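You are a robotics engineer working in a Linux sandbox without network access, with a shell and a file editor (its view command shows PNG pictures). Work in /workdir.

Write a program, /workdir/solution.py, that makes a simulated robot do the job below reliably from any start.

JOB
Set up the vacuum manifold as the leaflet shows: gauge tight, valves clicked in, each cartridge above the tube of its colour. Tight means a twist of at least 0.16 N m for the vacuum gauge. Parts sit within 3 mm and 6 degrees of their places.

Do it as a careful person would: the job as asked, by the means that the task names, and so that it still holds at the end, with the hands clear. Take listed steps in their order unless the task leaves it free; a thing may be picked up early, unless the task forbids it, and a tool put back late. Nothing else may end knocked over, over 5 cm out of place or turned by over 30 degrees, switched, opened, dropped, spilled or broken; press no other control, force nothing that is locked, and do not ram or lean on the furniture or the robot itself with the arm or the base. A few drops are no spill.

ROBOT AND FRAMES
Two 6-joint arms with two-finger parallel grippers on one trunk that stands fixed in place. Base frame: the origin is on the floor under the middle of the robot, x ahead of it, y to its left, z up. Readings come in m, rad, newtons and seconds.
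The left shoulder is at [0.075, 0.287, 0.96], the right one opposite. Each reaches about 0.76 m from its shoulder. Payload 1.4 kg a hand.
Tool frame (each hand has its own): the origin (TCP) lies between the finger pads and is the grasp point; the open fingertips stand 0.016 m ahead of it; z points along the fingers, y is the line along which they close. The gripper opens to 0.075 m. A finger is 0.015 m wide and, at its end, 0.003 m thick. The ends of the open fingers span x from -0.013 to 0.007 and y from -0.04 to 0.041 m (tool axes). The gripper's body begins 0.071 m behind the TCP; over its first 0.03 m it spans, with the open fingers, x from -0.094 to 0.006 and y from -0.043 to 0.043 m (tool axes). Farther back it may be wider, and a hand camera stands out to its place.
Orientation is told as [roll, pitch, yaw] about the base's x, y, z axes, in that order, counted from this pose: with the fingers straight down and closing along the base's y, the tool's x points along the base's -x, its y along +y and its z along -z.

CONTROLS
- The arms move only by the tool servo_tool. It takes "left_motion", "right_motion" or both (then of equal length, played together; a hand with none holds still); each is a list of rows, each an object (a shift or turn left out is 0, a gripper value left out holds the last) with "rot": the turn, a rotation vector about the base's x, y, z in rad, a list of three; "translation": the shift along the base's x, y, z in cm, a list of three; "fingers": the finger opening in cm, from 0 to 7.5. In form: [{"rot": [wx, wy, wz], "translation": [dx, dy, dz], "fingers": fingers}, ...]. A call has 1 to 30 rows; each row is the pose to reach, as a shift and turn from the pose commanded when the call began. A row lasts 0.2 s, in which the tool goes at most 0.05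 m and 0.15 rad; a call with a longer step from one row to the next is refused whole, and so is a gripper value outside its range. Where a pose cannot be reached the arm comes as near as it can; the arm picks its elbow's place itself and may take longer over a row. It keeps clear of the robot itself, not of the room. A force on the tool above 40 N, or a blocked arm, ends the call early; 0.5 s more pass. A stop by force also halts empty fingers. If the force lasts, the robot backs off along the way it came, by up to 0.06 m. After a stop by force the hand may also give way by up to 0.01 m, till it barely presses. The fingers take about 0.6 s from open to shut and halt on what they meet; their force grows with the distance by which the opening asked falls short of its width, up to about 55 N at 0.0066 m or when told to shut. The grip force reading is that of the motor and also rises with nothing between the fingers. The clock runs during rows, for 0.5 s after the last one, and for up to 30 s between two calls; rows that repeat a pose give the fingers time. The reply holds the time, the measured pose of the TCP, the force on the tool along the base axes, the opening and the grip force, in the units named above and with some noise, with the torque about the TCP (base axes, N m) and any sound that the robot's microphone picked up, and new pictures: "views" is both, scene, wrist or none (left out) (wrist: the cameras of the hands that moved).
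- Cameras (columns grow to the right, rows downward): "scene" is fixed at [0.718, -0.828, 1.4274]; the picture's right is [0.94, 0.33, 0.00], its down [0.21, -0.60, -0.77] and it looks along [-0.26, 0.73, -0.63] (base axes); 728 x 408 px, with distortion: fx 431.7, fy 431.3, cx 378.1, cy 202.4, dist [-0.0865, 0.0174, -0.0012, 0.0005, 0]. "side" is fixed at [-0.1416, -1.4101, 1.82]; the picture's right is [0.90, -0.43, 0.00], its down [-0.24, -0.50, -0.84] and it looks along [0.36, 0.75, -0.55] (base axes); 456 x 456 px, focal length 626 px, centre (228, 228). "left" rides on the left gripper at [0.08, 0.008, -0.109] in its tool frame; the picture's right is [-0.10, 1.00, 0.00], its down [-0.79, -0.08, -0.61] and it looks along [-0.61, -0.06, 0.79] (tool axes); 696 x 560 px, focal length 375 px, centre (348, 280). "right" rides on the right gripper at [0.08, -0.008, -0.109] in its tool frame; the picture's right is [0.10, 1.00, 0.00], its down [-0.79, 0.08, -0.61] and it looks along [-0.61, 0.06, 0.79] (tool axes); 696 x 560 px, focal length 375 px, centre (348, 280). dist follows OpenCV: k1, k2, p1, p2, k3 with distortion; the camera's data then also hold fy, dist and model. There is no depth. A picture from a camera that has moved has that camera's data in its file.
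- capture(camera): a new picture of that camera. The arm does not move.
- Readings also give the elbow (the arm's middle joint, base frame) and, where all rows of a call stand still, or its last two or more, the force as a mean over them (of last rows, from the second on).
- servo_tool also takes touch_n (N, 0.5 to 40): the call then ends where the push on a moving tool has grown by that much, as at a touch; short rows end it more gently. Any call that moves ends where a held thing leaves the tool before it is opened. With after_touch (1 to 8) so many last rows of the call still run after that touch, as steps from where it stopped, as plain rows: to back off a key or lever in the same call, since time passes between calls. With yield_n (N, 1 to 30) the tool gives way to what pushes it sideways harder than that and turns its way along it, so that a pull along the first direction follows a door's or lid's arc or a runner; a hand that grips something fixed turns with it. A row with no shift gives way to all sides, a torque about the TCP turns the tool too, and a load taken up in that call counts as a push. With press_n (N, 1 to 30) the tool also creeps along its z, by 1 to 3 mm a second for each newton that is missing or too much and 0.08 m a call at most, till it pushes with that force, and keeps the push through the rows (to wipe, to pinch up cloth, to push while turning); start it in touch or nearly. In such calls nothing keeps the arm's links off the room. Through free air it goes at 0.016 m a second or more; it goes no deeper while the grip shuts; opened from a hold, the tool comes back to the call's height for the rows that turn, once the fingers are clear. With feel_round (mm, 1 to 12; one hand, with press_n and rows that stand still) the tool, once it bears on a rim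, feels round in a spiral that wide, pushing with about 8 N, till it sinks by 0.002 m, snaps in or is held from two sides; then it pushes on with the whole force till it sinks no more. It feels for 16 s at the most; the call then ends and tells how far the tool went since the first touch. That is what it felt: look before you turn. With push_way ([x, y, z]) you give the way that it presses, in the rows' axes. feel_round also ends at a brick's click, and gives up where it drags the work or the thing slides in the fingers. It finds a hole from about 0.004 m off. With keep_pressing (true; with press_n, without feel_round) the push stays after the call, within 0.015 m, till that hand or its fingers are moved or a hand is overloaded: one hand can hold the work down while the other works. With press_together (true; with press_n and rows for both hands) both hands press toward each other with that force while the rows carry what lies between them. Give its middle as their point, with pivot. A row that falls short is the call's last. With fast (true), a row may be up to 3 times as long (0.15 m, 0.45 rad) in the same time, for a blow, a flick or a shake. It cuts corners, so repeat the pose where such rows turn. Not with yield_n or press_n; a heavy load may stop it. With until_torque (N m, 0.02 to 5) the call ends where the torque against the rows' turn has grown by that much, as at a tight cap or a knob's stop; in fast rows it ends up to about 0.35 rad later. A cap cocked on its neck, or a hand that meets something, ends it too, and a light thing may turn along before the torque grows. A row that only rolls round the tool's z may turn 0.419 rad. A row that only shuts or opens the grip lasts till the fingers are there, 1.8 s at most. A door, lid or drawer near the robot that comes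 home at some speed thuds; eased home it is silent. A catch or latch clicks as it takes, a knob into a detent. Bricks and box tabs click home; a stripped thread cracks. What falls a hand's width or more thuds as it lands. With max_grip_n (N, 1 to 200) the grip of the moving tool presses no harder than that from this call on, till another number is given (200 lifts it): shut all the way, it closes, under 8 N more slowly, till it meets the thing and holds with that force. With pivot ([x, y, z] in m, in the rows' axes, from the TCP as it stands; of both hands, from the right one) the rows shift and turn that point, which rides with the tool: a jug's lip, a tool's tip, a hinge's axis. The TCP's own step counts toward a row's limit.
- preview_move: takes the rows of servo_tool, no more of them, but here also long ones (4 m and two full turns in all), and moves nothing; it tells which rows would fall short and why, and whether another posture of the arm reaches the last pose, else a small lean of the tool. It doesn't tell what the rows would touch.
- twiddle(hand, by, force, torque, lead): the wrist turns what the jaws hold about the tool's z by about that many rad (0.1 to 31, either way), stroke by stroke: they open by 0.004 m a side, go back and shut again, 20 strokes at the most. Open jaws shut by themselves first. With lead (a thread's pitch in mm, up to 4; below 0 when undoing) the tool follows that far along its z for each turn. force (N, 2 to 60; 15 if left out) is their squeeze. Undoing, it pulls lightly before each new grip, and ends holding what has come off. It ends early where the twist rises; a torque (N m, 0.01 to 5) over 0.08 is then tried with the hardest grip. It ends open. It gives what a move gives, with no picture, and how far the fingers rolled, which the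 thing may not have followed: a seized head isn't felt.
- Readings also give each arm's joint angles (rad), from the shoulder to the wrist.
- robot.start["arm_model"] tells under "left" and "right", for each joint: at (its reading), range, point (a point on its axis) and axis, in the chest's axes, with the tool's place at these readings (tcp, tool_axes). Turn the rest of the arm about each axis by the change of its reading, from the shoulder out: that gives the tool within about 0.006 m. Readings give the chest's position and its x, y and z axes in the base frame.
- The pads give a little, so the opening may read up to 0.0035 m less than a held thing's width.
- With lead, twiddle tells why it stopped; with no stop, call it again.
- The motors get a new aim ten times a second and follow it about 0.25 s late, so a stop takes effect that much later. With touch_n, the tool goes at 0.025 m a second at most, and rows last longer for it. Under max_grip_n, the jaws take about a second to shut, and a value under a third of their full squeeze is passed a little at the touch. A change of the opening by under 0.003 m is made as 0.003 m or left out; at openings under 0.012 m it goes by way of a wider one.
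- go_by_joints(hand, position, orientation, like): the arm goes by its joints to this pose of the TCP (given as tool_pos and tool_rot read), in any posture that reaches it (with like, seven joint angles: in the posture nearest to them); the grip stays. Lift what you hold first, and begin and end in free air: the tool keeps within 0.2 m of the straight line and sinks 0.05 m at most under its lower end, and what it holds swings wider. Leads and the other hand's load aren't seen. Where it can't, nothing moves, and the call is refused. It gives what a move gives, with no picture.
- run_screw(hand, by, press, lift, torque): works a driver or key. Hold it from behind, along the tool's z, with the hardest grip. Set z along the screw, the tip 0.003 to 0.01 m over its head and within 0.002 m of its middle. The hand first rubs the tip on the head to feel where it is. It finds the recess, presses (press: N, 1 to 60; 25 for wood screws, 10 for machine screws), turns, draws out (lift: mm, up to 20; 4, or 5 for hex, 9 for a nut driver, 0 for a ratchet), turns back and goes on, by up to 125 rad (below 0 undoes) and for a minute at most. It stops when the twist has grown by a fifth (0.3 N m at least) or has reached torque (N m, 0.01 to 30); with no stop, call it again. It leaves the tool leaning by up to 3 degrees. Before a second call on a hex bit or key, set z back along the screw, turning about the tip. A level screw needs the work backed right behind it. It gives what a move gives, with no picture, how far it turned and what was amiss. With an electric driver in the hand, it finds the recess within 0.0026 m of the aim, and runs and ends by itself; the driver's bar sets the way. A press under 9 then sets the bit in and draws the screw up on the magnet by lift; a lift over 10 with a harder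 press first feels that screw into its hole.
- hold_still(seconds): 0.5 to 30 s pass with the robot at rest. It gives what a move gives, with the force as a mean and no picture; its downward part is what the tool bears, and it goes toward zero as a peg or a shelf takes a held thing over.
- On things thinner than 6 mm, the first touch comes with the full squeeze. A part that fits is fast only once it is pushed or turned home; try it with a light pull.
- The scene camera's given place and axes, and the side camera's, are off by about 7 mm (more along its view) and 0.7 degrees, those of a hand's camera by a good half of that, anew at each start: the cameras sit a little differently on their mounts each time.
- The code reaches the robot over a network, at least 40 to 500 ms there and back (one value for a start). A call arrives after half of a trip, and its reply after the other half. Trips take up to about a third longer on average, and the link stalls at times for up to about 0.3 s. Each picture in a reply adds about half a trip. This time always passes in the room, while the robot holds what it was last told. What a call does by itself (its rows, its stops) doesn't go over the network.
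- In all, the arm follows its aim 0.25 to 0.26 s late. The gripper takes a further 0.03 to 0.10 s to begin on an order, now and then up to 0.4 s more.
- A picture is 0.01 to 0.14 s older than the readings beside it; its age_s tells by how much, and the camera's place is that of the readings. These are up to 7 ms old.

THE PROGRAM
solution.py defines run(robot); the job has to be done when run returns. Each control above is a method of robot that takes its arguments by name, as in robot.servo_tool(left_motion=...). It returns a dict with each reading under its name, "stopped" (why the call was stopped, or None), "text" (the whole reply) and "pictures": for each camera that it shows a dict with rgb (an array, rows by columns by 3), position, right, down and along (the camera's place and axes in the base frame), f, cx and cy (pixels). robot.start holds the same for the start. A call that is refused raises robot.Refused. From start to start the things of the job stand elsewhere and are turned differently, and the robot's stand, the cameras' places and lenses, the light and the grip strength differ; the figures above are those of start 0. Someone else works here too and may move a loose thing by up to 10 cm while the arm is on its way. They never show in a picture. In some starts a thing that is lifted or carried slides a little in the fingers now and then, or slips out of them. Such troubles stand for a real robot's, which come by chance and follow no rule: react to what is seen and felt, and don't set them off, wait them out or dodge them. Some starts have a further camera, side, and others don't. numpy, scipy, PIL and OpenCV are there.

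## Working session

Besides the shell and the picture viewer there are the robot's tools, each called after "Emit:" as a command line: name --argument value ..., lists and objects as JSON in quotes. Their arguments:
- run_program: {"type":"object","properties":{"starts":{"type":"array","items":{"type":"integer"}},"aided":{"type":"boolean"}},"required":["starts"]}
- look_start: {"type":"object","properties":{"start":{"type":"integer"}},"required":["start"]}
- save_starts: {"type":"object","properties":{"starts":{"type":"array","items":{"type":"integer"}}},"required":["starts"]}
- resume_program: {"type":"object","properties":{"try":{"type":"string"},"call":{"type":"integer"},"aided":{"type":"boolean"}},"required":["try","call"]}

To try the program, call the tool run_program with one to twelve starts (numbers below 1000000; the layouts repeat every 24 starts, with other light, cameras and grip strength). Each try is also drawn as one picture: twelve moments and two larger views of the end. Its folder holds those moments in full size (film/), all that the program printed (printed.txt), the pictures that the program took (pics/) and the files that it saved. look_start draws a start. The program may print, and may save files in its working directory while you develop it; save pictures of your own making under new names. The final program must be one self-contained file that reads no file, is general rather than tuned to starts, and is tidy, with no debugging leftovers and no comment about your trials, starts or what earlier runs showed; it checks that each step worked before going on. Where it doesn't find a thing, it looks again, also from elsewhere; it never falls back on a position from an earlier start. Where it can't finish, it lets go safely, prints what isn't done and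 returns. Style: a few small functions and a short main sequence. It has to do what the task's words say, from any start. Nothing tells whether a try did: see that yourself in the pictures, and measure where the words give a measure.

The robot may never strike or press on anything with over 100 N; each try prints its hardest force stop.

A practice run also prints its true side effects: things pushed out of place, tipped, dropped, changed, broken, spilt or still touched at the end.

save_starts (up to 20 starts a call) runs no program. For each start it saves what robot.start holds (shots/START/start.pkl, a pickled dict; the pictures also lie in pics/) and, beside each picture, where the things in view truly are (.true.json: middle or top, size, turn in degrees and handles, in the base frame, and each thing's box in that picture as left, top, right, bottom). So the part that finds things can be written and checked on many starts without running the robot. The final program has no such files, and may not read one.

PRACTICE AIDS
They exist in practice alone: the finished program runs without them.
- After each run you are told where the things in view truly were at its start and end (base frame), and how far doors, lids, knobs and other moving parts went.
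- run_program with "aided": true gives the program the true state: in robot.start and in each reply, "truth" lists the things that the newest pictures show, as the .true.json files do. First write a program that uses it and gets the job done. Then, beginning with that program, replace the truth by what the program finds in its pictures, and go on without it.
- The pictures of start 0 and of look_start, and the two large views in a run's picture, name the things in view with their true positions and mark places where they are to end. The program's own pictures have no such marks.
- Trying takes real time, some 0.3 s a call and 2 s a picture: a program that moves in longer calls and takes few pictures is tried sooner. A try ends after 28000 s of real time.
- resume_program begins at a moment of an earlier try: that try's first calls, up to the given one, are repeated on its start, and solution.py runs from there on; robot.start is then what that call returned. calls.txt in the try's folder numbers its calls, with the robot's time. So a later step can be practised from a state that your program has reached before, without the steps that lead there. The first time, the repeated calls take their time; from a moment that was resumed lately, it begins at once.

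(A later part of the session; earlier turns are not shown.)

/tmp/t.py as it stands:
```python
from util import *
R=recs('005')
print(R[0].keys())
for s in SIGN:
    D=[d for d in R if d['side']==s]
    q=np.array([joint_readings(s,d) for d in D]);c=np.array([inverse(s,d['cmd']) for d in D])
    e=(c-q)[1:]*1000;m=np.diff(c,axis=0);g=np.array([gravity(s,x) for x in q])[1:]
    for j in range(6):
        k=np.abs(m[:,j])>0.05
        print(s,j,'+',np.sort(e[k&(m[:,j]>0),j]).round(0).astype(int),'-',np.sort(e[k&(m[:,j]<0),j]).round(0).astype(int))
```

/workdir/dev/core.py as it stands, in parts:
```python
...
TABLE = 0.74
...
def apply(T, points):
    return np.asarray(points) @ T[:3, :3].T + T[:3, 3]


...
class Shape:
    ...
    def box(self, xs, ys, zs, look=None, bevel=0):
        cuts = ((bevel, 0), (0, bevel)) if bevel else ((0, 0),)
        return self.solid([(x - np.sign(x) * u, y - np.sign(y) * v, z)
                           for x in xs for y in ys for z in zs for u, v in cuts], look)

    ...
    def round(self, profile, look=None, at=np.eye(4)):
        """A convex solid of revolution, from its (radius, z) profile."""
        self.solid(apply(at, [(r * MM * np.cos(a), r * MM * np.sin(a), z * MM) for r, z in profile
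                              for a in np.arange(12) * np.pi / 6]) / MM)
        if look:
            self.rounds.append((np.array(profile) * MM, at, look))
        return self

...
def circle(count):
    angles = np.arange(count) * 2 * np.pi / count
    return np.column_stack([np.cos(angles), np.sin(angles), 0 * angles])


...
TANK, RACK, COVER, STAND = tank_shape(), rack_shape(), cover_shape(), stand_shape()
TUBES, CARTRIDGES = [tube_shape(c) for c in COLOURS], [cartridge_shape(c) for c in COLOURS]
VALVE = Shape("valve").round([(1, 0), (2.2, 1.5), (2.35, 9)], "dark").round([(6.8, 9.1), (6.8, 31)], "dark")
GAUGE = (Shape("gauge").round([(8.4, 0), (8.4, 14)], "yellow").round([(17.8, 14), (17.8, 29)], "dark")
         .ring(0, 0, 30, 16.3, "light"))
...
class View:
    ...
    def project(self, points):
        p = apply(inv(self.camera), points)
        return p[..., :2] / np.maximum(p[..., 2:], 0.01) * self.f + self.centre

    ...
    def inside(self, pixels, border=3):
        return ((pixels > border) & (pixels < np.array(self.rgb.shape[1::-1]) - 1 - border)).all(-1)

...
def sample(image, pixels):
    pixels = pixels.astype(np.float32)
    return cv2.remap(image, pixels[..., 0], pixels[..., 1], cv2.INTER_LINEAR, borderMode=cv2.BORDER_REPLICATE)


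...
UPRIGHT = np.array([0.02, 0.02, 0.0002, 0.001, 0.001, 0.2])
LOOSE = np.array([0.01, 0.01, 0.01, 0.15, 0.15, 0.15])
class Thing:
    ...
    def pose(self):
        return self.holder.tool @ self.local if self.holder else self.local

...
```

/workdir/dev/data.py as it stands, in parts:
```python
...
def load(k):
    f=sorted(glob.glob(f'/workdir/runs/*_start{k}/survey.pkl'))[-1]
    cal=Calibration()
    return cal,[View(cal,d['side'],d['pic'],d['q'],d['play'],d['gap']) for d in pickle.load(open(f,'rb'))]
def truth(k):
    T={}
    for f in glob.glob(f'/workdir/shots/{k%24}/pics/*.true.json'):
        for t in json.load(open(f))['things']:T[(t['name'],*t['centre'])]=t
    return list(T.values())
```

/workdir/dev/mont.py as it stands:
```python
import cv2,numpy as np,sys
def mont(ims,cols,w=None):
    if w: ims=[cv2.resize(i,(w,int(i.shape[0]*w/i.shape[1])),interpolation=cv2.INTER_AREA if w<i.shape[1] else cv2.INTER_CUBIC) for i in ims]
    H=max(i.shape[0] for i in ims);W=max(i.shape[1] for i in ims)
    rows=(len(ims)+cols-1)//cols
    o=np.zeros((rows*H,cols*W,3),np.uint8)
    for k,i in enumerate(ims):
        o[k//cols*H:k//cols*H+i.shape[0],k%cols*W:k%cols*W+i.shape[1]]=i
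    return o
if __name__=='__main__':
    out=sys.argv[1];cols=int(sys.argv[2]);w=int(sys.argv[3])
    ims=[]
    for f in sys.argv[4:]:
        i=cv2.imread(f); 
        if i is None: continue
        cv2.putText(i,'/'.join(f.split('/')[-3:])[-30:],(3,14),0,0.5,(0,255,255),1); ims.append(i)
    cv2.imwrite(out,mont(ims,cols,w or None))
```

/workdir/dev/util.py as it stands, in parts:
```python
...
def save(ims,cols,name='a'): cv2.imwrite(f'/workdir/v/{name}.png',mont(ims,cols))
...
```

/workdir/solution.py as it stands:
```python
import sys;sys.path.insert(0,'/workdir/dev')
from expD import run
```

```bash
cd /workdir && cat src/d_vision2.py src/e_arms.py dev/util.py dev/data.py dev/expC.py dev/expD.py dev/build.py
```

```text
# ---------------------------------------------------------------- searching the table

BENCH = np.array([[0.2, -0.6], [0.76, 0.6]])


def slopes(views, looks, z, area, grid):
    """The mean gradient of each channel over the level plane z, as the views show it."""
    x, y = np.meshgrid(*(np.arange(a, b, grid, dtype=np.float32) for a, b in area.T), indexing="ij")
    totals, weight = {look: np.zeros((2, *x.shape), np.float32) for look in looks}, np.full(x.shape, 0.5, np.float32)
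    for view in views:
        H = np.array([[view.f, 0, view.centre[0]], [0, view.f, view.centre[1]], [0, 0, 1]]) @ (
            inv(view.camera) @ shift(*area[0], z))[:3, [1, 0, 3]] * [grid, grid, 1]
        warp = dict(M=H, dsize=x.shape[::-1], flags=cv2.INTER_LINEAR | cv2.WARP_INVERSE_MAP)
        ex, ey, ez = (view.camera[:3, 3] - z * UP).astype(np.float32)
        shown = cv2.erode(cv2.warpPerspective(view.free, **warp), None, iterations=2) / (1 + ((x - ex) ** 2 + (y - ey) ** 2) / ez ** 2)
        if shown.any():
            rgb = cv2.GaussianBlur(cv2.warpPerspective(cv2.blur(view.rgb, (2, 2), anchor=(0, 0)), **warp).astype(np.float32), (0, 0), 0.7)
            for look, total in totals.items():
                slope = np.array(np.gradient(channel(rgb, look))) / (channel(rgb, "light") + 20)
                total += shown * slope / np.sqrt((slope ** 2).sum(0) + 0.06 ** 2)
            weight += shown
    return {look: total / weight for look, total in totals.items()}


def top_outline(shape, rest):
    """The main level of the edges of a resting shape, seen from above: points, inward directions, looks."""
    edges = [(apply(rest, p), np.broadcast_to(-out, p.shape) @ rest[:3, :3].T, [look] * len(p))
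             for p, _, out, look in shape.edges(apply(inv(rest), 9 * UP), 2 * MM) if look != "any" and len(p)]
    points, inward, looks = (np.concatenate(part) for part in zip(*edges))
    level = (np.abs(points[:, 2] - np.median(points[:, 2])) < 12 * MM) & ((looks != "dark") | (shape is not GAUGE))
    return points[level], unit(inward[level, :2]), looks[level]


def proposals(views, shape, rest, area, count):
    """The likeliest poses of a shape that lies like rest, shifted and turned on the table."""
    points, inward, looks = top_outline(shape, rest)
    size = norm(points[:, :2], axis=1).max()
    grid = np.clip(size / 18, 1.5 * MM, 3 * MM)
    maps, half = slopes(views, set(looks), np.median(points[:, 2]), area, grid), int(size / grid) + 2
    best = yaws = np.zeros_like(maps[looks[0]][0])
    for yaw in np.linspace(0, 2 * np.pi, max(30, 5 * half // 2), endpoint=False):
        R, score = turn(z=yaw)[:2, :2], 0
        cells = (points[:, :2] @ R.T / grid).round().astype(int) + half
        for look, axis in itertools.product(maps, (0, 1)):
            kernel = np.zeros((2 * half + 1, 2 * half + 1), np.float32)
            np.add.at(kernel, tuple(cells[looks == look].T), (inward[looks == look] @ R.T)[:, axis] / len(cells))
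            score = score + cv2.filter2D(maps[look][axis], -1, kernel, borderType=cv2.BORDER_CONSTANT)
        yaws, best = np.where(score > best, yaw, yaws), np.maximum(score, best)
    peaks = np.argwhere((best == cv2.dilate(best, np.ones((11, 11)))) & (best > 0.08))
    peaks = sorted(map(tuple, peaks), key=lambda cell: -best[cell])[:count]
    return [(best[cell], shift(*(area[0] + grid * np.array(cell))) @ turn(z=yaws[cell])) for cell in peaks]


# ---------------------------------------------------------------- arms

OPEN = 0.075
SURVEY = np.array([[-0.1, 0.2, 1.8, 0.6, 2.0, -1.4], [-0.3, 0.4, 1.3, 1.4, 1.5, -0.9], [-0.4, 0.2, 1.8, 1.4, 1.4, -0.5],
                   [-0.4, 0.4, 1.5, 1.1, 1.4, 1.2], [-0.3, 0.0, 2.0, 0.8, 1.3, 1.3], [0.4, -0.1, 2.2, 1.1, 2.2, -1.2],
                   [0.3, 0.6, 1.2, 1.4, 1.7, -0.4], [0.8, 0.4, 1.5, 1.3, 1.8, -0.3], [0.8, 0.6, 1.2, 1.3, 2.2, -1.5],
                   [0.9, 0.6, 1.2, 0.8, 1.8, -1.3], [0.7, 0.2, 1.9, 0.5, 1.2, 1.5], [0.5, 0.6, 1.2, 1.1, 0.9, 1.4]])


class Arm:
    """One arm. Its aim and its readings are motor angles; a posture is the joints' true angles."""

    def __init__(self, robot, side, calibration):
        self.robot, self.side, self.calibration = robot, side, calibration
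        self.aim, self.opening, self.held = joint_readings(side, robot.start), OPEN, None
        self.read(robot.start)

    def read(self, reply):
        self.reply, self.q, self.gap = reply, joint_readings(self.side, reply), reply[self.side + "_finger_gap"]
        self.play = np.clip((self.aim - self.q) / 0.002, -1, 1)

    def view(self):
        return View(self.calibration, self.side, self.reply["pictures"][self.side], self.q, self.play, self.gap)

    def rows(self, aims):
        start = forward(self.side, self.aim)
        poses = [forward(self.side, aim) for aim in aims]
        return [{"translation": (100 * (T - start)[:3, 3]).tolist(), "rot": rotvec(T @ inv(start)).tolist(),
                 "fingers": 100 * self.opening} for T in poses]


def paced(side, corners, step=0.035, swing=0.13):
    """Joint angles along the corners, a row apart, with a gentle start and end."""
    path = np.vstack([corners[0]] + [np.linspace(a, b, 13)[1:] for a, b in zip(corners, corners[1:])])
    poses = [forward(side, q) for q in path]
    rows = np.cumsum([0] + [max(norm((B - A)[:3, 3]) / step, norm(rotvec(B @ inv(A))) / swing, 1e-6)
                            for A, B in zip(poses, poses[1:])])
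    pace = np.minimum(1, 0.5 * np.minimum(count := np.arange(1, np.ceil(rows[-1]) + 2), count[::-1]))
    return np.column_stack([np.interp(np.cumsum(pace) / pace.sum() * rows[-1], rows, joint) for joint in path.T])


def play(paths, look=False, **options):
    """Runs the arms through their lists of aims together; tells why it stopped early, if it did."""
    count = max(len(path) for path in paths.values())
    for first in range(0, count, 30):
        parts = {arm: [path[min(k, len(path) - 1)] for k in range(first, min(first + 30, count))] for arm, path in paths.items()}
        motions = {arm.side + "_motion": arm.rows(part) for arm, part in parts.items()}
        reply = next(iter(paths)).robot.servo_tool(views="wrist" if look and first + 30 >= count else "none", **motions, **options)
        for arm, part in parts.items():
            arm.aim = part[-1]
            arm.read(reply)
        if reply["stopped"]:
            return reply["stopped"]
import sys,glob,pickle;sys.path.insert(0,'/workdir/dev')
from core import *
from mont import mont
np.set_printoptions(precision=4,suppress=True,linewidth=170)
COL={'any':(255,0,255),'dark':(0,255,255),'light':(0,0,255)}
def overlay(view,things,box=None,s=2,gain=1.3,others=(),pad=15):
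    E=[visible_edges(view,t,list(things)+list(others)) for t in things]
    P=np.vstack([view.project(e[0]) for e in E]);L=np.concatenate([e[2] for e in E])
    if box is None:
        if not len(P):return np.zeros((10,10,3),np.uint8)
        a=np.maximum(P.min(0)-pad,0).astype(int);b=(P.max(0)+pad).astype(int);box=(*a,*b)
    x0,y0,x1,y1=box
    im=view.rgb[y0:y1,x0:x1,::-1]
    if s>50: s=s/max(im.shape[:2])
    o=cv2.convertScaleAbs(cv2.resize(im,None,fx=s,fy=s,interpolation=cv2.INTER_CUBIC),alpha=gain)
    for p,l in zip(P,L):cv2.circle(o,tuple((((p-[x0,y0]+.5)*s-.5)*16).astype(int).tolist()),16,COL.get(l,(0,255,0)),-1,cv2.LINE_AA,4)
    return o
def save(ims,cols,name='a'): cv2.imwrite(f'/workdir/v/{name}.png',mont(ims,cols))
def recs(run): return [pickle.load(open(f,'rb')) for f in sorted(glob.glob(f'/workdir/runs/{run}*/rec_*.pkl'))]
def fit_shape(make,P,free,pairs,reach=3,iters=3):
    """pairs: (view,thing) ; make(P)->Shape"""
    for it in range(iters):
        sh=make(P);meas=[]
        for v,t in pairs:
            t.shape=sh;p,n,l=visible_edges(v,t,())
            if len(p)<3:meas.append(None);continue
            o,s=edge_offsets(v,p,n,l,reach);k=s>0.3
            meas.append(((v.project(p)+n*o[:,None])[k],n[k],v.project(p)[k],s[k]))
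        def res(P):
            sh=make(P);out=[]
            for (v,t),m in zip(pairs,meas):
                if m is None:continue
                t.shape=sh;p,n,l=visible_edges(v,t,());u=v.project(p)
                if not len(u):out.append(np.zeros(len(m[0])));continue
                d=m[2][:,None]-u[None];c=np.abs((d*n[None]).sum(2))*4+norm(d,axis=2)+30*(1-m[1]@n.T);j=c.argmin(1)
                out.append(np.where(c.min(1)<6,((m[0]-u[j])*n[j]).sum(1),np.nan))
            return np.concatenate(out)
        r=res(P);J=np.array([(res({**P,k:P[k]+0.1})-r)/0.1 for k in free]).T;J[~(np.abs(J)<8)]=0;r=np.nan_to_num(r,nan=9);d=np.zeros(len(free))
        for _ in range(5):
            w=1/(1+((r+J@d)/(0.25*reach))**2)**1.5;H=(J.T*w)@J+np.eye(len(free))*.5;d=-np.linalg.solve(H,(J.T*w)@r)
        for k,x in zip(free,d):P[k]+=x
    for v,t in pairs:t.shape=make(P)
    print({k:round(float(P[k]),2) for k in free},'med',np.median(np.abs(r)).round(2),len(r))
from util import *
import json,time,os
def load(k):
    f=sorted(glob.glob(f'/workdir/runs/*_start{k}/survey.pkl'))[-1]
    cal=Calibration()
    return cal,[View(cal,d['side'],d['pic'],d['q'],d['play'],d['gap']) for d in pickle.load(open(f,'rb'))]
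def truth(k):
    T={}
    for f in glob.glob(f'/workdir/shots/{k%24}/pics/*.true.json'):
        for t in json.load(open(f))['things']:T[(t['name'],*t['centre'])]=t
    return list(T.values())
from core import *
import pickle
def run(robot):
    cal=Calibration();L,R=Arm(robot,'left',cal),Arm(robot,'right',cal)
    out=[]
    def rec(a):
        p=a.reply['pictures'][a.side]
        out.append(dict(side=a.side,pic=dict(rgb=np.asarray(p['rgb']),f=p['f'],cx=p['cx'],cy=p['cy']),q=a.q,play=a.play,gap=a.gap,aim=a.aim))
    rec(L);rec(R)
    print(L.q,R.q,forward('left',L.q)[:3,3],forward('right',R.q)[:3,3])
    print(play({R:paced('right',[R.aim,SURVEY[0]])}))
    for a,b in zip(SURVEY,SURVEY[::-1]):
        s=play({R:[*paced('right',[R.aim,a]),a],L:[*paced('left',[L.aim,b]),b]},look=True)
        if s:print(s)
        rec(L);rec(R)
    print(R.reply['t'],R.reply['text'])
    pickle.dump(out,open('survey.pkl','wb'))
from core import *
np.set_printoptions(precision=2,suppress=True,linewidth=170)
def run(robot):
    cal=Calibration();L,R=Arm(robot,'left',cal),Arm(robot,'right',cal);arms=(L,R)
    rng=np.random.default_rng(0)
    def err(a,w):
        A,B=forward(a.side,a.q),forward(a.side,w);return np.r_[(A-B)[:3,3]*1000,rotvec(A@inv(B))*1000]
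    res={}
    W=np.array([.5,1,-1,1,1,1])
    for base in([0.1,0.55,1.45,0.9,1.5,0.3],[0.2,0.5,1.9,-0.4,1.2,0.2]):
        base=np.array(base);play({a:paced(a.side,[a.aim,base]) for a in arms})
        for name in('d8','d12','d18','s10','s15','int'):
            for n in range(5):
                want={a:base+rng.normal(0,.008,6) for a in arms}
                if name[0]=='d':
                    amp=int(name[1:])/1000
                    play({a:[want[a]+W*amp*f for f in(1,1,-.85,-.85,.7,.7,-.55,-.55,.4,.4,0)] for a in arms})
                elif name[0]=='s':
                    amp=int(name[1:])/1000
                    play({a:[want[a]+W*amp*f for f in np.linspace(1.6,.5,12)*(-1)**np.arange(12)]+[want[a]] for a in arms})
                else:
                    for it in range(4):
                        P={}
                        for a in arms:
                            e=want[a]-a.q;s=np.sign(e);lag=s*(a.aim-a.q)
                            P[a]=[np.where(np.abs(e)>.0007,want[a]+s*np.maximum(lag,.002),a.aim)]*2
                        play(P)
                        for a in arms:res.setdefault((round(base[3],1),'int%d'%it),[]).append(err(a,want[a]))
                    continue
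                for a in arms:res.setdefault((round(base[3],1),name),[]).append(err(a,want[a]))
    for k,v in res.items():v=np.array(v);print(k,'rms',np.sqrt((v**2).mean(0)),'mean',v.mean(0)[:3])
    t=R.reply['t']
    T=forward('right',R.q+.01)
    r=robot.go_by_joints(hand='right',position=T[:3,3].tolist(),orientation=Rotation.from_matrix((T@DOWN)[:3,:3]).as_euler('xyz').tolist(),like=np.insert(R.q,2,0).tolist())
    R.aim=R.q+.01;R.read(r);print('gbj',r['t']-t,(R.aim-R.q)*1000)
    play({R:[R.aim+W*.03*f for f in(1,1,-.85,-.85,.6,.6,-.4,-.4,.2,.2,0)]});print((R.aim-R.q)*1000)
"""build.py: core.py only; build.py NAME: stub for dev/NAME.py; build.py final: solution.py"""
import glob,sys
s=''.join(open(f).read() for f in sorted(glob.glob('/workdir/src/*.py')))
open('/workdir/dev/core.py','w').write(s)
if sys.argv[1:]==['final']:open('/workdir/solution.py','w').write(s)
elif sys.argv[1:]:open('/workdir/solution.py','w').write(f"import sys;sys.path.insert(0,'/workdir/dev')\nfrom {sys.argv[1]} import run\n")
```

```bash
cd /workdir; cat dev/t.py; ls /tmp/*.pkl; ls runs/007_start0; python3 -c "
import sys;sys.path.insert(0,'dev')
from data import *
for t in truth(0):print(t)
"
```

```text
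from data import *
ims=[]
for k in range(4):
    cal,V,sh,B=pickle.load(open(f'/tmp/d{k}.pkl','rb'))
    P=[]
    for one,other,pa,pb in sh:
        a,b=one.rays(pa),other.rays(pb);base=other.camera[:3,3]-one.camera[:3,3];c=np.cross(a,b)
        d=(np.cross(base,b)*c).sum(1)/(c**2).sum(1);ok=(np.abs(link_equations(one,other,pa,pb)[1])<.7)&(norm(c,axis=1)>.1)&(d>.1)
        P.append((one.camera[:3,3]+a*d[:,None])[ok])
    P=np.vstack(P)
    # ortho
    x,y=np.meshgrid(np.arange(.95,.15,-.0015),np.arange(.7,-.8,-.0015),indexing='ij');G=np.dstack([x,y,x*0+TABLE+.005]);S=[]
    for v in V:
        u=v.project(G);s=sample(v.rgb,u).astype(np.float32);s[~(v.inside(u)&(sample(v.free,u)>0))]=np.nan;S.append(s.astype(np.float16))
    im=np.nan_to_num(np.nanmedian(np.array(S),0)).astype(np.uint8)[...,::-1].copy()
    for p in P:
        if p[2]>.755:cv2.circle(im,(int((.7-p[1])/.0015),int((.95-p[0])/.0015)),2,cv2.applyColorMap(np.uint8([[min(255,(p[2]-.74)*900)]]),cv2.COLORMAP_JET)[0,0].tolist(),-1)
    ims.append(im)
    Q=P[(P[:,2]>.76)&(P[:,0]>.58)&(np.abs(P[:,1])<.35)];best=[]
    rng=np.random.default_rng(0)
    for i in range(300):
        s=Q[rng.choice(len(Q),3,replace=False)];n=unit(np.cross(s[1]-s[0],s[2]-s[0]));j=np.abs((Q-s[0])@n)<.003
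        if j.sum()>np.sum(best):best=j;N=n
    I=Q[best];N=np.linalg.svd(I-I.mean(0))[2][2];N*=np.sign(N[2]);print(len(Q),len(I),N,I.min(0),I.max(0),'x at table',I.mean(0)[0]+(I.mean(0)[2]-TABLE)*N[2]/N[0],B[2].pose[:2,3],np.degrees(heading(B[2].pose[:3,0])))
save(ims,2)
/tmp/c0.pkl
/tmp/c1.pkl
/tmp/c2.pkl
/tmp/c3.pkl
/tmp/d0.pkl
/tmp/d1.pkl
/tmp/d2.pkl
/tmp/d3.pkl
/tmp/geo1.pkl
/tmp/geo2.pkl
/tmp/geo3.pkl
/tmp/geo4.pkl
/tmp/geo6.pkl
/tmp/geo7.pkl
calls.txt
film
film.png
pics
printed.txt
solution.py
survey.pkl
{'name': 'collection rack', 'centre': [0.39, -0.043, 0.786], 'size': [0.241, 0.076, 0.092], 'yaw': -83.0, 'tilt': 0, 'foot_top_z': [0.74, 0.832], 'box': [131, 173, 364, 295]}
{'name': 'manifold cover', 'centre': [0.453, 0.272, 0.765], 'size': [0.27, 0.105, 0.051], 'yaw': 175.0, 'tilt': 0, 'foot_top_z': [0.74, 0.791], 'box': [487, 152, 645, 323]}
{'name': 'collection tube', 'centre': [0.496, -0.339, 0.783], 'size': [0.016, 0.016, 0.078], 'yaw': -90.0, 'tilt': 0, 'foot_top_z': [0.744, 0.822], 'box': [5, 302, 53, 348]}
{'name': 'sorbent cartridge', 'centre': [0.452, -0.46, 0.748], 'size': [0.02, 0.02, 0.073], 'yaw': -20.0, 'tilt': 88, 'foot_top_z': [0.734, 0.762]}
{'name': 'collection tube', 'centre': [0.497, -0.219, 0.783], 'size': [0.016, 0.016, 0.078], 'yaw': -90.0, 'tilt': 0, 'foot_top_z': [0.744, 0.822], 'box': [104, 300, 142, 346]}
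{'name': 'sorbent cartridge', 'centre': [0.615, -0.321, 0.748], 'size': [0.02, 0.02, 0.073], 'yaw': 68.0, 'tilt': 88, 'foot_top_z': [0.734, 0.762], 'box': [99, 344, 114, 376]}
{'name': 'collection tube', 'centre': [0.495, -0.379, 0.783], 'size': [0.016, 0.016, 0.078], 'yaw': -90.0, 'tilt': 0, 'foot_top_z': [0.744, 0.822], 'box': [0, 303, 24, 335]}
{'name': 'sorbent cartridge', 'centre': [0.339, -0.234, 0.748], 'size': [0.02, 0.02, 0.073], 'yaw': 109.0, 'tilt': 88, 'foot_top_z': [0.734, 0.762], 'box': [32, 157, 98, 224]}
{'name': 'collection tube', 'centre': [0.496, -0.259, 0.783], 'size': [0.016, 0.016, 0.078], 'yaw': -90.0, 'tilt': 0, 'foot_top_z': [0.744, 0.822], 'box': [71, 301, 112, 347]}
{'name': 'sorbent cartridge', 'centre': [0.589, -0.218, 0.748], 'size': [0.02, 0.02, 0.073], 'yaw': 165.0, 'tilt': 88, 'foot_top_z': [0.733, 0.764]}
{'name': 'collection tube', 'centre': [0.496, -0.299, 0.783], 'size': [0.016, 0.016, 0.078], 'yaw': -90.0, 'tilt': 0, 'foot_top_z': [0.744, 0.822], 'box': [38, 301, 83, 348]}
{'name': 'sorbent cartridge', 'centre': [0.373, -0.335, 0.748], 'size': [0.02, 0.02, 0.073], 'yaw': -28.0, 'tilt': 87, 'foot_top_z': [0.737, 0.76], 'box': [0, 217, 31, 235]}
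{'name': 'vacuum gauge', 'centre': [0.675, 0.284, 0.755], 'size': [0.036, 0.036, 0.03], 'yaw': 133.0, 'tilt': 0, 'foot_top_z': [0.74, 0.77]}
{'name': 'flow valve', 'centre': [0.609, -0.42, 0.747], 'size': [0.014, 0.014, 0.031], 'yaw': 141.0, 'tilt': 90, 'foot_top_z': [0.74, 0.754], 'box': [35, 349, 49, 365]}
{'name': 'flow valve', 'centre': [0.37, -0.288, 0.747], 'size': [0.014, 0.014, 0.031], 'yaw': -24.0, 'tilt': 90, 'foot_top_z': [0.74, 0.754], 'box': [21, 202, 41, 229]}
{'name': 'flow valve', 'centre': [0.515, -0.185, 0.747], 'size': [0.014, 0.014, 0.031], 'yaw': -1.0, 'tilt': 90, 'foot_top_z': [0.74, 0.754], 'box': [160, 295, 176, 316]}
```

View /workdir/start0/pics/000_scene.png

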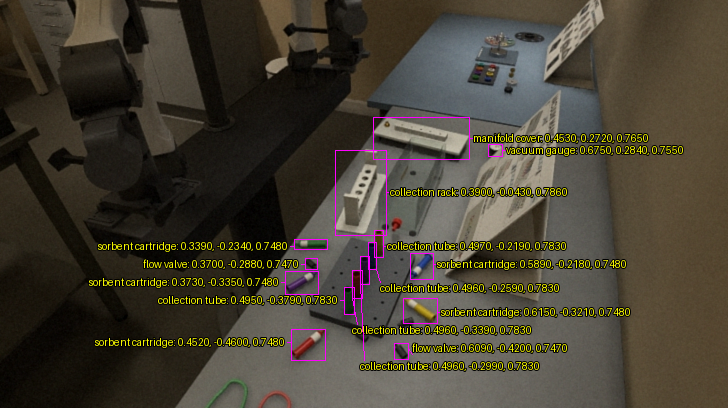

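```bash
cd /workdir && sed -i '/print(L.q,R.q/d; s/print(R.reply\[.t.\],R.reply\[.text.\])/import os;print(os.cpu_count(),os.uname().nodename,open("\/proc\/meminfo").readline())/' dev/expC.py && python3 dev/build.py expC && hostname
```

```text
bash: hostname: command not found
```

Emit:
run_program --starts '[7,11,14,19,22]' --aided true

```text
start 7: the program ran to its end; ended at 56 s after 13 calls; force stops 0; side effects: none; picture: runs/010_start7/film.png
truly, at the start (base frame, m): collection rack middle [0.448, 0.135, 0.786], turned -89.0 degrees; manifold cover middle [0.567, 0.406, 0.765], turned -30.0 degrees; collection tube middle [0.545, -0.24, 0.783], turned -90.0 degrees; sorbent cartridge middle [0.403, -0.27, 0.748], turned 16.0 degrees; collection tube middle [0.545, -0.12, 0.783], turned -90.0 degrees; sorbent cartridge middle [0.421, -0.209, 0.748], turned 4.0 degrees; collection tube middle [0.545, -0.28, 0.783], turned -90.0 degrees; sorbent cartridge middle [0.44, -0.221, 0.756], turned 62.0 degrees; collection tube middle [0.545, -0.16, 0.783], turned -90.0 degrees; sorbent cartridge middle [0.426, -0.348, 0.748], turned 177.0 degrees; collection tube middle [0.545, -0.2, 0.783], turned -90.0 degrees; sorbent cartridge middle [0.487, -0.343, 0.748], turned -64.0 degrees; vacuum gauge middle [0.369, 0.29, 0.755], turned 19.0 degrees; flow valve middle [0.372, -0.172, 0.747], turned -168.0 degrees; flow valve middle [0.452, -0.064, 0.747], turned 165.0 degrees; flow valve middle [0.424, -0.043, 0.747], turned 53.0 degrees
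truly, at the end (base frame, m): collection rack middle [0.448, 0.135, 0.786], turned -89.0 degrees; manifold cover middle [0.567, 0.406, 0.765], turned -30.0 degrees; collection tube middle [0.545, -0.24, 0.783], turned -90.0 degrees; sorbent cartridge middle [0.403, -0.27, 0.748], turned 16.0 degrees; collection tube middle [0.545, -0.12, 0.783], turned -90.0 degrees; sorbent cartridge middle [0.421, -0.209, 0.748], turned 4.0 degrees; collection tube middle [0.545, -0.28, 0.783], turned -90.0 degrees; sorbent cartridge middle [0.44, -0.221, 0.756], turned 62.0 degrees; collection tube middle [0.545, -0.16, 0.783], turned -90.0 degrees; sorbent cartridge middle [0.426, -0.348, 0.748], turned 177.0 degrees; collection tube middle [0.545, -0.2, 0.783], turned -90.0 degrees; sorbent cartridge middle [0.487, -0.343, 0.748], turned -64.0 degrees; vacuum gauge middle [0.369, 0.29, 0.755], turned 19.0 degrees; flow valve middle [0.372, -0.172, 0.747], turned -168.0 degrees; flow valve middle [0.452, -0.064, 0.747], turned 165.0 degrees; flow valve middle [0.424, -0.043, 0.747], turned 53.0 degrees
None
2 vm MemTotal:        4080368 kB

start 11: the program ran to its end; ended at 54 s after 13 calls; force stops 0; side effects: none; picture: runs/010_start11/film.png
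truly, at the start (base frame, m): collection rack middle [0.381, -0.063, 0.786], turned 79.0 degrees; manifold cover middle [0.573, 0.255, 0.765], turned -97.0 degrees; collection tube middle [0.495, -0.39, 0.783], turned -90.0 degrees; sorbent cartridge middle [0.397, -0.337, 0.748], turned -21.0 degrees; collection tube middle [0.495, -0.27, 0.783], turned -90.0 degrees; sorbent cartridge middle [0.596, -0.368, 0.757], turned 121.0 degrees; collection tube middle [0.495, -0.43, 0.783], turned -90.0 degrees; sorbent cartridge middle [0.609, -0.047, 0.748], turned 0.0 degrees; collection tube middle [0.495, -0.31, 0.783], turned -90.0 degrees; sorbent cartridge middle [0.435, -0.505, 0.748], turned -12.0 degrees; collection tube middle [0.495, -0.35, 0.783], turned -90.0 degrees; sorbent cartridge middle [0.626, -0.099, 0.748], turned -43.0 degrees; vacuum gauge middle [0.357, 0.129, 0.755], turned 99.0 degrees; flow valve middle [0.359, -0.431, 0.747], turned -19.0 degrees; flow valve middle [0.604, -0.278, 0.747], turned 150.0 degrees; flow valve middle [0.36, -0.371, 0.747], turned -132.0 degrees
truly, at the end (base frame, m): collection rack middle [0.381, -0.063, 0.786], turned 79.0 degrees; manifold cover middle [0.573, 0.255, 0.765], turned -97.0 degrees; collection tube middle [0.495, -0.39, 0.783], turned -90.0 degrees; sorbent cartridge middle [0.397, -0.337, 0.748], turned -21.0 degrees; collection tube middle [0.495, -0.27, 0.783], turned -90.0 degrees; sorbent cartridge middle [0.596, -0.368, 0.757], turned 121.0 degrees; collection tube middle [0.495, -0.43, 0.783], turned -90.0 degrees; sorbent cartridge middle [0.609, -0.047, 0.748], turned 0.0 degrees; collection tube middle [0.495, -0.31, 0.783], turned -90.0 degrees; sorbent cartridge middle [0.435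, -0.505, 0.748], turned -12.0 degrees; collection tube middle [0.495, -0.35, 0.783], turned -90.0 degrees; sorbent cartridge middle [0.626, -0.099, 0.748], turned -43.0 degrees; vacuum gauge middle [0.357, 0.129, 0.755], turned 99.0 degrees; flow valve middle [0.359, -0.431, 0.747], turned -19.0 degrees; flow valve middle [0.604, -0.278, 0.747], turned 150.0 degrees; flow valve middle [0.36, -0.371, 0.747], turned -132.0 degrees
None
2 vm MemTotal:        4080368 kB

start 14: the program ran to its end; ended at 57 s after 13 calls; force stops 0; side effects: none; picture: runs/010_start14/film.png
truly, at the start (base frame, m): collection rack middle [0.359, -0.059, 0.786], turned -89.0 degrees; manifold cover middle [0.461, 0.172, 0.765], turned 8.0 degrees; collection tube middle [0.504, -0.405, 0.783], turned -91.0 degrees; sorbent cartridge middle [0.437, -0.516, 0.748], turned -180.0 degrees; collection tube middle [0.506, -0.285, 0.783], turned -91.0 degrees; sorbent cartridge middle [0.597, -0.459, 0.748], turned 12.0 degrees; collection tube middle [0.503, -0.445, 0.783], turned -91.0 degrees; sorbent cartridge middle [0.62, -0.108, 0.748], turned 54.0 degrees; collection tube middle [0.505, -0.325, 0.783], turned -91.0 degrees; sorbent cartridge middle [0.452, -0.404, 0.786], turned 146.0 degrees; collection tube middle [0.504, -0.365, 0.783], turned -91.0 degrees; sorbent cartridge middle [0.564, -0.498, 0.748], turned 78.0 degrees; vacuum gauge middle [0.407, 0.318, 0.755], turned 99.0 degrees; flow valve middle [0.393, -0.38, 0.747], turned -66.0 degrees; flow valve middle [0.363, -0.488, 0.747], turned -52.0 degrees; flow valve middle [0.467, -0.235, 0.747], turned 83.0 degrees
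truly, at the end (base frame, m): collection rack middle [0.359, -0.059, 0.786], turned -89.0 degrees; manifold cover middle [0.461, 0.172, 0.765], turned 8.0 degrees; collection tube middle [0.504, -0.405, 0.783], turned -91.0 degrees; sorbent cartridge middle [0.437, -0.516, 0.748], turned -180.0 degrees; collection tube middle [0.506, -0.285, 0.783], turned -91.0 degrees; sorbent cartridge middle [0.597, -0.459, 0.748], turned 12.0 degrees; collection tube middle [0.503, -0.445, 0.783], turned -91.0 degrees; sorbent cartridge middle [0.62, -0.108, 0.748], turned 54.0 degrees; collection tube middle [0.505, -0.325, 0.783], turned -91.0 degrees; sorbent cartridge middle [0.452, -0.404, 0.786], turned 146.0 degrees; collection tube middle [0.504, -0.365, 0.783], turned -91.0 degrees; sorbent cartridge middle [0.564, -0.498, 0.748], turned 78.0 degrees; vacuum gauge middle [0.407, 0.318, 0.755], turned 99.0 degrees; flow valve middle [0.393, -0.38, 0.747], turned -66.0 degrees; flow valve middle [0.363, -0.488, 0.747], turned -52.0 degrees; flow valve middle [0.467, -0.235, 0.747], turned 83.0 degrees
None
2 vm MemTotal:        4080368 kB

start 19: the program ran to its end; ended at 57 s after 13 calls; force stops 0; side effects: none; picture: runs/010_start19/film.png
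truly, at the start (base frame, m): collection rack middle [0.365, 0.086, 0.786], turned -87.0 degrees; manifold cover middle [0.562, 0.429, 0.765], turned -88.0 degrees; collection tube middle [0.454, -0.278, 0.783], turned -107.0 degrees; sorbent cartridge middle [0.642, -0.192, 0.748], turned -167.0 degrees; collection tube middle [0.489, -0.163, 0.783], turned -107.0 degrees; sorbent cartridge middle [0.339, -0.163, 0.748], turned 101.0 degrees; collection tube middle [0.443, -0.316, 0.783], turned -107.0 degrees; sorbent cartridge middle [0.612, 0.003, 0.748], turned -72.0 degrees; collection tube middle [0.477, -0.201, 0.783], turned -107.0 degrees; sorbent cartridge middle [0.466, -0.37, 0.748], turned -88.0 degrees; collection tube middle [0.466, -0.239, 0.783], turned -107.0 degrees; sorbent cartridge middle [0.622, -0.221, 0.754], turned -99.0 degrees; vacuum gauge middle [0.443, 0.443, 0.755], turned 51.0 degrees; flow valve middle [0.588, -0.325, 0.747], turned 73.0 degrees; flow valve middle [0.376, -0.205, 0.747], turned 82.0 degrees; flow valve middle [0.643, -0.06, 0.747], turned -35.0 degrees
truly, at the end (base frame, m): collection rack middle [0.365, 0.086, 0.786], turned -87.0 degrees; manifold cover middle [0.562, 0.429, 0.765], turned -88.0 degrees; collection tube middle [0.454, -0.278, 0.783], turned -107.0 degrees; sorbent cartridge middle [0.642, -0.192, 0.748], turned -167.0 degrees; collection tube middle [0.489, -0.163, 0.783], turned -107.0 degrees; sorbent cartridge middle [0.339, -0.163, 0.748], turned 101.0 degrees; collection tube middle [0.443, -0.316, 0.783], turned -107.0 degrees; sorbent cartridge middle [0.612, 0.003, 0.748], turned -72.0 degrees; collection tube middle [0.477, -0.201, 0.783], turned -107.0 degrees; sorbent cartridge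 middle [0.466, -0.37, 0.748], turned -88.0 degrees; collection tube middle [0.466, -0.239, 0.783], turned -107.0 degrees; sorbent cartridge middle [0.622, -0.221, 0.754], turned -99.0 degrees; vacuum gauge middle [0.443, 0.443, 0.755], turned 51.0 degrees; flow valve middle [0.588, -0.325, 0.747], turned 73.0 degrees; flow valve middle [0.376, -0.205, 0.747], turned 82.0 degrees; flow valve middle [0.643, -0.06, 0.747], turned -35.0 degrees
None
2 vm MemTotal:        4080368 kB

start 22: the program ran to its end; ended at 55 s after 13 calls; force stops 0; side effects: none; picture: runs/010_start22/film.png
truly, at the start (base frame, m): collection rack middle [0.435, 0.036, 0.786], turned -92.0 degrees; manifold cover middle [0.627, 0.315, 0.765], turned -79.0 degrees; collection tube middle [0.55, -0.342, 0.783], turned -90.0 degrees; sorbent cartridge middle [0.444, -0.307, 0.748], turned -141.0 degrees; collection tube middle [0.551, -0.222, 0.783], turned -90.0 degrees; sorbent cartridge middle [0.453, -0.264, 0.748], turned -169.0 degrees; collection tube middle [0.55, -0.382, 0.783], turned -90.0 degrees; sorbent cartridge middle [0.683, -0.294, 0.748], turned 60.0 degrees; collection tube middle [0.551, -0.262, 0.783], turned -90.0 degrees; sorbent cartridge middle [0.661, 0.071, 0.748], turned 166.0 degrees; collection tube middle [0.55, -0.302, 0.783], turned -90.0 degrees; sorbent cartridge middle [0.596, -0.44, 0.756], turned -11.0 degrees; vacuum gauge middle [0.467, 0.203, 0.755], turned 122.0 degrees; flow valve middle [0.366, 0.007, 0.747], turned -98.0 degrees; flow valve middle [0.377, -0.162, 0.747], turned -98.0 degrees; flow valve middle [0.66, 0.009, 0.747], turned 138.0 degrees
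truly, at the end (base frame, m): collection rack middle [0.435, 0.036, 0.786], turned -92.0 degrees; manifold cover middle [0.627, 0.315, 0.765], turned -79.0 degrees; collection tube middle [0.55, -0.342, 0.783], turned -90.0 degrees; sorbent cartridge middle [0.444, -0.307, 0.748], turned -141.0 degrees; collection tube middle [0.551, -0.222, 0.783], turned -90.0 degrees; sorbent cartridge middle [0.453, -0.264, 0.748], turned -169.0 degrees; collection tube middle [0.55, -0.382, 0.783], turned -90.0 degrees; sorbent cartridge middle [0.683, -0.294, 0.748], turned 60.0 degrees; collection tube middle [0.551, -0.262, 0.783], turned -90.0 degrees; sorbent cartridge middle [0.661, 0.071, 0.748], turned 166.0 degrees; collection tube middle [0.55, -0.302, 0.783], turned -90.0 degrees; sorbent cartridge middle [0.596, -0.44, 0.756], turned -11.0 degrees; vacuum gauge middle [0.467, 0.203, 0.755], turned 122.0 degrees; flow valve middle [0.366, 0.007, 0.747], turned -98.0 degrees; flow valve middle [0.377, -0.162, 0.747], turned -98.0 degrees; flow valve middle [0.66, 0.009, 0.747], turned 138.0 degrees
None
2 vm MemTotal:        4080368 kB
```

```bash
cd /workdir/dev; sleep 10; cat /tmp/o1 | sed 's/np.float64//g'; cat >> util.py <<'E'
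def ortho(V,things=(),box=(.75,.2,.55,-.6),g=.001,z=TABLE+.007):
    x,y=np.meshgrid(np.arange(box[0],box[1],-g),np.arange(box[2],box[3],-g),indexing='ij');G=np.dstack([x,y,x*0+z]);S=[]
    for v in V:
        u=v.project(G);s=v.sample(u);ok=v.inside(u)&(cv2.remap(v.free,*np.moveaxis(u.astype(np.float32),-1,0),0)>0)
        if ok.any():s[~ok]=np.nan;S.append(s.astype(np.float16))
    import warnings;warnings.simplefilter('ignore')
    im=np.nan_to_num(np.nanmedian(np.array(S),0));im=(im*170/np.percentile(im,85)).clip(0,255).astype(np.uint8)[...,::-1].copy()
    px=lambda p:(int((box[2]-p[1])/g),int((box[0]-p[0])/g))
    for t in things:
        P=np.array([px(p) for p in apply(t.pose,t.shape.skin)]);cv2.polylines(im,[cv2.convexHull(P)],True,(255,0,255),1)
        cv2.circle(im,px(t.pose[:3,3]),2,(0,255,255),-1);cv2.putText(im,'%.2f'%t.match,tuple(np.add(px(t.centre),(8,0)).tolist()),0,.4,(255,255,0))
    return im
E
cat > t2.py <<'E'
from data import *
ims=[]
for k in map(int,sys.argv[1:]):
    t0=time.time();cal,V,sh,B=pickle.load(open(f'/tmp/d{k}.pkl','rb'))
    for t,s in zip(B,(COVER,RACK,TANK)):t.shape=s
    S,n=leaflet(sh);print(k,len(S),n,S.min(0),S.max(0))
    for shape in(STAND,GAUGE,*CARTRIDGES,VALVE):
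        c=candidates(V,shape,B,count=14 if shape is VALVE else 3,doubt=LOOSE if shape in CARTRIDGES else UPRIGHT)
        print(' ',shape.name,' '.join('%.2f'%t.match for t in c),c[0].centre if c else None,c[0].pose[2,2].round(2) if c else None)
        for t in c:
            if overlap(t,B)<.1 and sum(b.shape is shape for b in B)<(7 if shape is VALVE else 1):B.append(t)
    print(time.time()-t0)
    ims.append(ortho(V,B,g=.0012));pickle.dump((cal,V,sh,B),open(f'/tmp/e{k}.pkl','wb'))
save(ims,2,'a'+sys.argv[1])
E
export OMP_NUM_THREADS=1; (python3 t2.py 0 1 2 3  > /tmp/o1 2>&1 &) ; python3 t2.py 7 11 14 19 >/tmp/o2; sleep 5; cat /tmp/o1 /tmp/o2
```

```text
0 cover [(0.85), (0.74), (0.57), (0.56)] [0.4589 0.2775 0.7352] 175.5
0 rack [(0.79), (0.76), (0.53), (0.5)] [ 0.4004 -0.038   0.7367] 97.8
0 tank [(0.71), (0.38), (0.14), (0.14)] [0.5203 0.0069 0.7331] -89.0
[(0.89), (0.8), (0.74)] 13.475038766860962 19.375477075576782
1 cover [(0.79), (0.69), (0.55), (0.51)] [0.5279 0.3317 0.736 ] -77.3
1 rack [(0.82), (0.82), (0.55), (0.55)] [0.3293 0.0526 0.7398] -82.1
1 tank [(0.67), (0.37), (0.12), (0.12)] [0.4639 0.0073 0.7369] -88.9
[(0.85), (0.84), (0.69)] 14.197545528411865 19.959091424942017
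2 cover [(0.75), (0.65), (0.49), (0.48)] [0.5104 0.4263 0.7366] -154.4
2 rack [(0.72), (0.68), (0.28), (0.28)] [0.341  0.0711 0.7392] -88.3
2 tank [(0.6), (0.33), (0.14), (0.13)] [0.4586 0.0802 0.7357] -92.8
[(0.81), (0.79), (0.67)] 11.295108795166016 20.47586989402771
3 cover [(0.82), (0.7), (0.29), (0.29)] [0.4937 0.4269 0.74  ] -168.8
3 rack [(0.73), (0.72), (0.3), (0.3)] [0.3921 0.0698 0.7407] 96.0
3 tank [(0.64), (0.37), (0.15), (0.14)] [0.5068 0.0624 0.7389] -88.6
[(0.87), (0.83), (0.72)] 10.6421537399292 20.898850679397583
7 cover [(0.75), (0.65), (0.52), (0.49)] [0.5625 0.4042 0.7354] -29.6
7 rack [(0.74), (0.73), (0.29), (0.28)] [0.4438 0.135  0.7374] -89.6
7 tank [(0.62), (0.32), (0.14), (0.14)] [0.5564 0.1    0.7335] -90.1
[(0.83), (0.76), (0.73)] 14.65194320678711 18.63908815383911
0 701 [-0.8684  0.003   0.4959] [ 0.6542 -0.1881  0.7608] [0.7639 0.309  0.9514]
  stand 0.85 0.85 0.63 0.61 0.59 0.59 [ 0.5009 -0.2926  0.7502] 1.0
  gauge 0.58 0.58 [0.6722 0.295  0.7544] 1.0
  red cartridge 0.77 0.41 0.27 0.25 0.25 0.22 [ 0.4579 -0.4544  0.7517] 0.03
  yellow cartridge 0.85 0.65 0.49 0.34 0.22 [ 0.6203 -0.3134  0.7502] 0.03
  green cartridge 0.82 0.38 0.24 0.21 0.21 0.17 [ 0.3427 -0.2291  0.7517] 0.04
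  blue cartridge 0.64 0.37 0.27 0.25 0.24 [ 0.5928 -0.2083  0.7505] 0.04
  purple cartridge 0.81 0.37 0.25 0.22 0.20 0.15 [ 0.3774 -0.3303  0.7503] 0.05
  valve 0.82 0.77 0.74 0.70 0.63 0.60 0.56 0.44 0.39 0.39 0.36 0.36 0.36 0.36 0.32 0.31 0.31 [ 0.374  -0.2826  0.7469] -0.0
37.45012664794922
1 418 [-0.8487  0.1813  0.4968] [ 0.6389 -0.1442  0.7606] [0.7635 0.2401 0.9557]
  stand 0.67 0.67 0.51 0.50 0.43 0.43 [ 0.4427 -0.2953  0.7503] 1.0
  gauge 0.67 0.67 [0.2945 0.285  0.7548] 1.0
  red cartridge 0.61 0.35 0.21 0.14 [ 0.3292 -0.2917  0.7516] 0.05
  yellow cartridge 0.69 0.39 0.32 0.22 0.21 [ 0.3384 -0.3949  0.7509] 0.02
  green cartridge 0.65 0.40 0.27 0.20 0.19 0.17 [ 0.3809 -0.4274  0.7523] 0.03
  blue cartridge 0.67 0.29 0.25 0.24 0.16 0.15 [ 0.3323 -0.19    0.7518] 0.05
  purple cartridge 0.62 0.33 0.32 0.27 0.27 [ 0.5361 -0.2438  0.7527] 0.08
  valve 0.73 0.63 0.62 0.59 0.57 0.54 0.51 0.49 0.48 0.45 0.44 0.42 0.42 0.42 0.42 0.41 0.40 0.39 0.39 0.38 0.38 0.38 0.38 0.35 [ 0.5571 -0.1963  0.7469] 0.0
38.78653025627136
2 585 [-0.8702  0.0236  0.4921] [ 0.6249 -0.1677  0.7616] [0.7275 0.2395 0.925 ]
  stand 0.79 0.75 0.50 0.50 0.48 0.48 [ 0.4079 -0.2732  0.7506] 1.0
  gauge 0.55 0.54 [0.3662 0.2678 0.7547] 1.0
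  red cartridge 0.84 0.46 0.29 0.26 0.25 0.20 [0.5744 0.0218 0.7504] 0.03
  yellow cartridge 0.74 0.44 0.41 0.36 0.31 0.15 [ 0.556  -0.1295  0.7511] -0.0
  green cartridge 0.78 0.35 0.20 0.18 0.18 0.12 [ 0.2499 -0.0368  0.7516] 0.04
  blue cartridge 0.58 0.35 0.28 0.25 0.23 0.19 [ 0.491  -0.3951  0.7509] 0.08
  purple cartridge 0.61 0.32 0.31 0.27 0.26 0.13 [ 0.5298 -0.3601  0.7502] 0.03
  valve 0.81 0.75 0.71 0.61 0.59 0.58 0.55 0.54 0.54 0.47 0.44 0.43 0.42 0.39 0.36 0.32 0.32 [0.2614 0.0596 0.7469] -0.0
37.35367012023926
3 221 [-0.8587  0.0601  0.5089] [ 0.7017 -0.193   0.7612] [0.7685 0.1361 0.8451]
  stand 0.82 0.81 0.58 0.58 0.52 0.52 [ 0.5254 -0.247   0.7503] 1.0
  gauge 0.58 0.58 [0.6028 0.1684 0.7546] 1.0
  red cartridge 0.74 0.48 0.37 0.30 0.28 0.26 [ 0.6426 -0.2571  0.7504] 0.03
  yellow cartridge 0.78 0.45 0.43 0.42 0.27 0.18 [ 0.6339 -0.1494  0.751 ] 0.05
  green cartridge 0.70 0.42 0.34 0.34 0.22 0.20 [ 0.6201 -0.3565  0.751 ] 0.03
  blue cartridge 0.83 0.42 0.42 0.31 0.23 [ 0.4377 -0.3003  0.7515] 0.05
  purple cartridge 0.81 0.38 0.26 0.25 0.22 0.15 [ 0.3718 -0.1531  0.7505] 0.04
  valve 0.81 0.80 0.78 0.78 0.73 0.63 0.63 0.62 0.61 0.61 0.60 0.40 0.37 0.37 0.29 [ 0.6201 -0.058   0.7468] 0.0
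38.98463201522827
7 153 [-0.8528 -0.1483  0.5008] [ 0.7481 -0.0209  0.7683] [0.8655 0.3133 0.9267]
  stand 0.85 0.84 0.60 0.60 0.60 0.59 [ 0.5309 -0.2009  0.7505] 1.0
  gauge 0.80 0.65 [0.3552 0.2909 0.7548] 1.0
  red cartridge 0.83 0.34 0.26 0.21 0.16 0.15 [ 0.3868 -0.2704  0.7511] 0.03
  yellow cartridge 0.68 0.40 0.35 0.23 [ 0.4056 -0.2101  0.7516] 0.07
  green cartridge 0.68 0.24 0.20 0.20 0.14 [ 0.4241 -0.2217  0.7584] 0.38
  blue cartridge 0.77 0.41 0.27 0.23 0.20 0.15 [ 0.4096 -0.3487  0.7515] 0.06
  purple cartridge 0.79 0.31 0.30 0.25 0.20 0.19 [ 0.4711 -0.3441  0.7505] 0.05
  valve 0.82 0.76 0.72 0.70 0.69 0.63 0.58 0.55 0.52 0.52 [ 0.4096 -0.0428  0.7469] -0.0
36.04293346405029
11 195 [-0.8626 -0.0904  0.4978] [ 0.6826 -0.2907  0.76  ] [0.8123 0.0557 0.9406]
  stand 0.90 0.89 0.64 0.64 0.63 0.63 [ 0.4884 -0.3474  0.7505] 1.0
  gauge 0.63 0.62 [0.3421 0.1308 0.7547] 1.0
  red cartridge 0.87 0.33 0.25 0.22 0.20 [ 0.3894 -0.3361  0.7505] 0.04
  yellow cartridge 0.88 0.69 0.47 0.31 0.23 0.02 [ 0.5894 -0.3628  0.7598] -0.21
  green cartridge 0.81 0.47 0.34 0.25 0.25 0.14 [ 0.5983 -0.0422  0.7499] 0.06
  blue cartridge 0.81 0.30 0.29 0.27 0.24 [ 0.4301 -0.5036  0.7513] 0.04
  purple cartridge 0.77 0.43 0.37 0.30 0.26 0.17 [ 0.616  -0.0933  0.7498] 0.06
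  valve 0.85 0.81 0.76 0.74 0.74 0.67 0.63 0.59 0.59 0.58 0.58 0.47 0.39 [ 0.5824 -0.4362  0.7469] -0.0
43.26551151275635
14 100 [-0.8391  0.1396  0.5257] [ 0.6951 -0.2207  0.7643] [0.7593 0.1038 0.8233]
  stand 0.73 0.73 0.51 0.51 0.51 0.48 [ 0.4855 -0.3633  0.7505] 1.0
  gauge 0.71 0.70 [0.3826 0.321  0.7547] 1.0
  red cartridge 0.79 0.40 0.23 0.15 [ 0.417  -0.5147  0.7513] 0.06
  yellow cartridge 0.82 0.55 0.51 0.47 0.39 0.29 [ 0.5778 -0.4568  0.7515] 0.0
  green cartridge 0.76 0.39 0.33 0.25 0.21 0.21 [ 0.6009 -0.1052  0.7509] 0.06
  blue cartridge 0.21 0.20 0.09 [0.2711 0.4531 0.746 ] -0.03
  purple cartridge 0.68 0.49 0.38 0.35 0.26 0.26 [ 0.545  -0.4964  0.7518] 0.03
  valve 0.70 0.68 0.67 0.66 0.56 0.55 0.54 0.52 0.45 0.39 0.31 0.30 0.28 0.28 0.27 [ 0.3736 -0.3788  0.747 ] 0.0
34.27269411087036
19 138 [-0.8543  0.1344  0.502 ] [ 0.6856 -0.1993  0.7652] [0.8168 0.183  0.9396]
  stand 0.84 0.81 0.58 0.58 0.57 0.55 [ 0.4445 -0.2516  0.7504] 1.0
  gauge 0.73 0.70 [0.4327 0.4352 0.7548] 1.0
  red cartridge 0.58 0.26 0.26 0.25 0.22 0.16 [ 0.6215 -0.2051  0.7512] 0.05
  yellow cartridge 0.86 0.45 0.44 0.38 0.28 0.25 [ 0.3185 -0.1728  0.7497] 0.03
  green cartridge 0.76 0.46 0.30 0.15 [ 0.5939 -0.0098  0.7502] 0.03
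  blue cartridge 0.79 0.46 0.32 0.25 0.24 0.17 [ 0.4432 -0.3828  0.7517] 0.05
  purple cartridge 0.82 0.46 0.30 0.21 0.16 [ 0.6027 -0.2345  0.7561] 0.29
  valve 0.95 0.80 0.80 0.80 0.73 0.68 0.64 0.60 0.58 0.55 0.53 0.46 0.44 0.44 0.43 0.40 0.39 0.38 0.38 0.37 0.37 0.37 [ 0.6262 -0.0733  0.7468] 0.0
40.652448654174805
```

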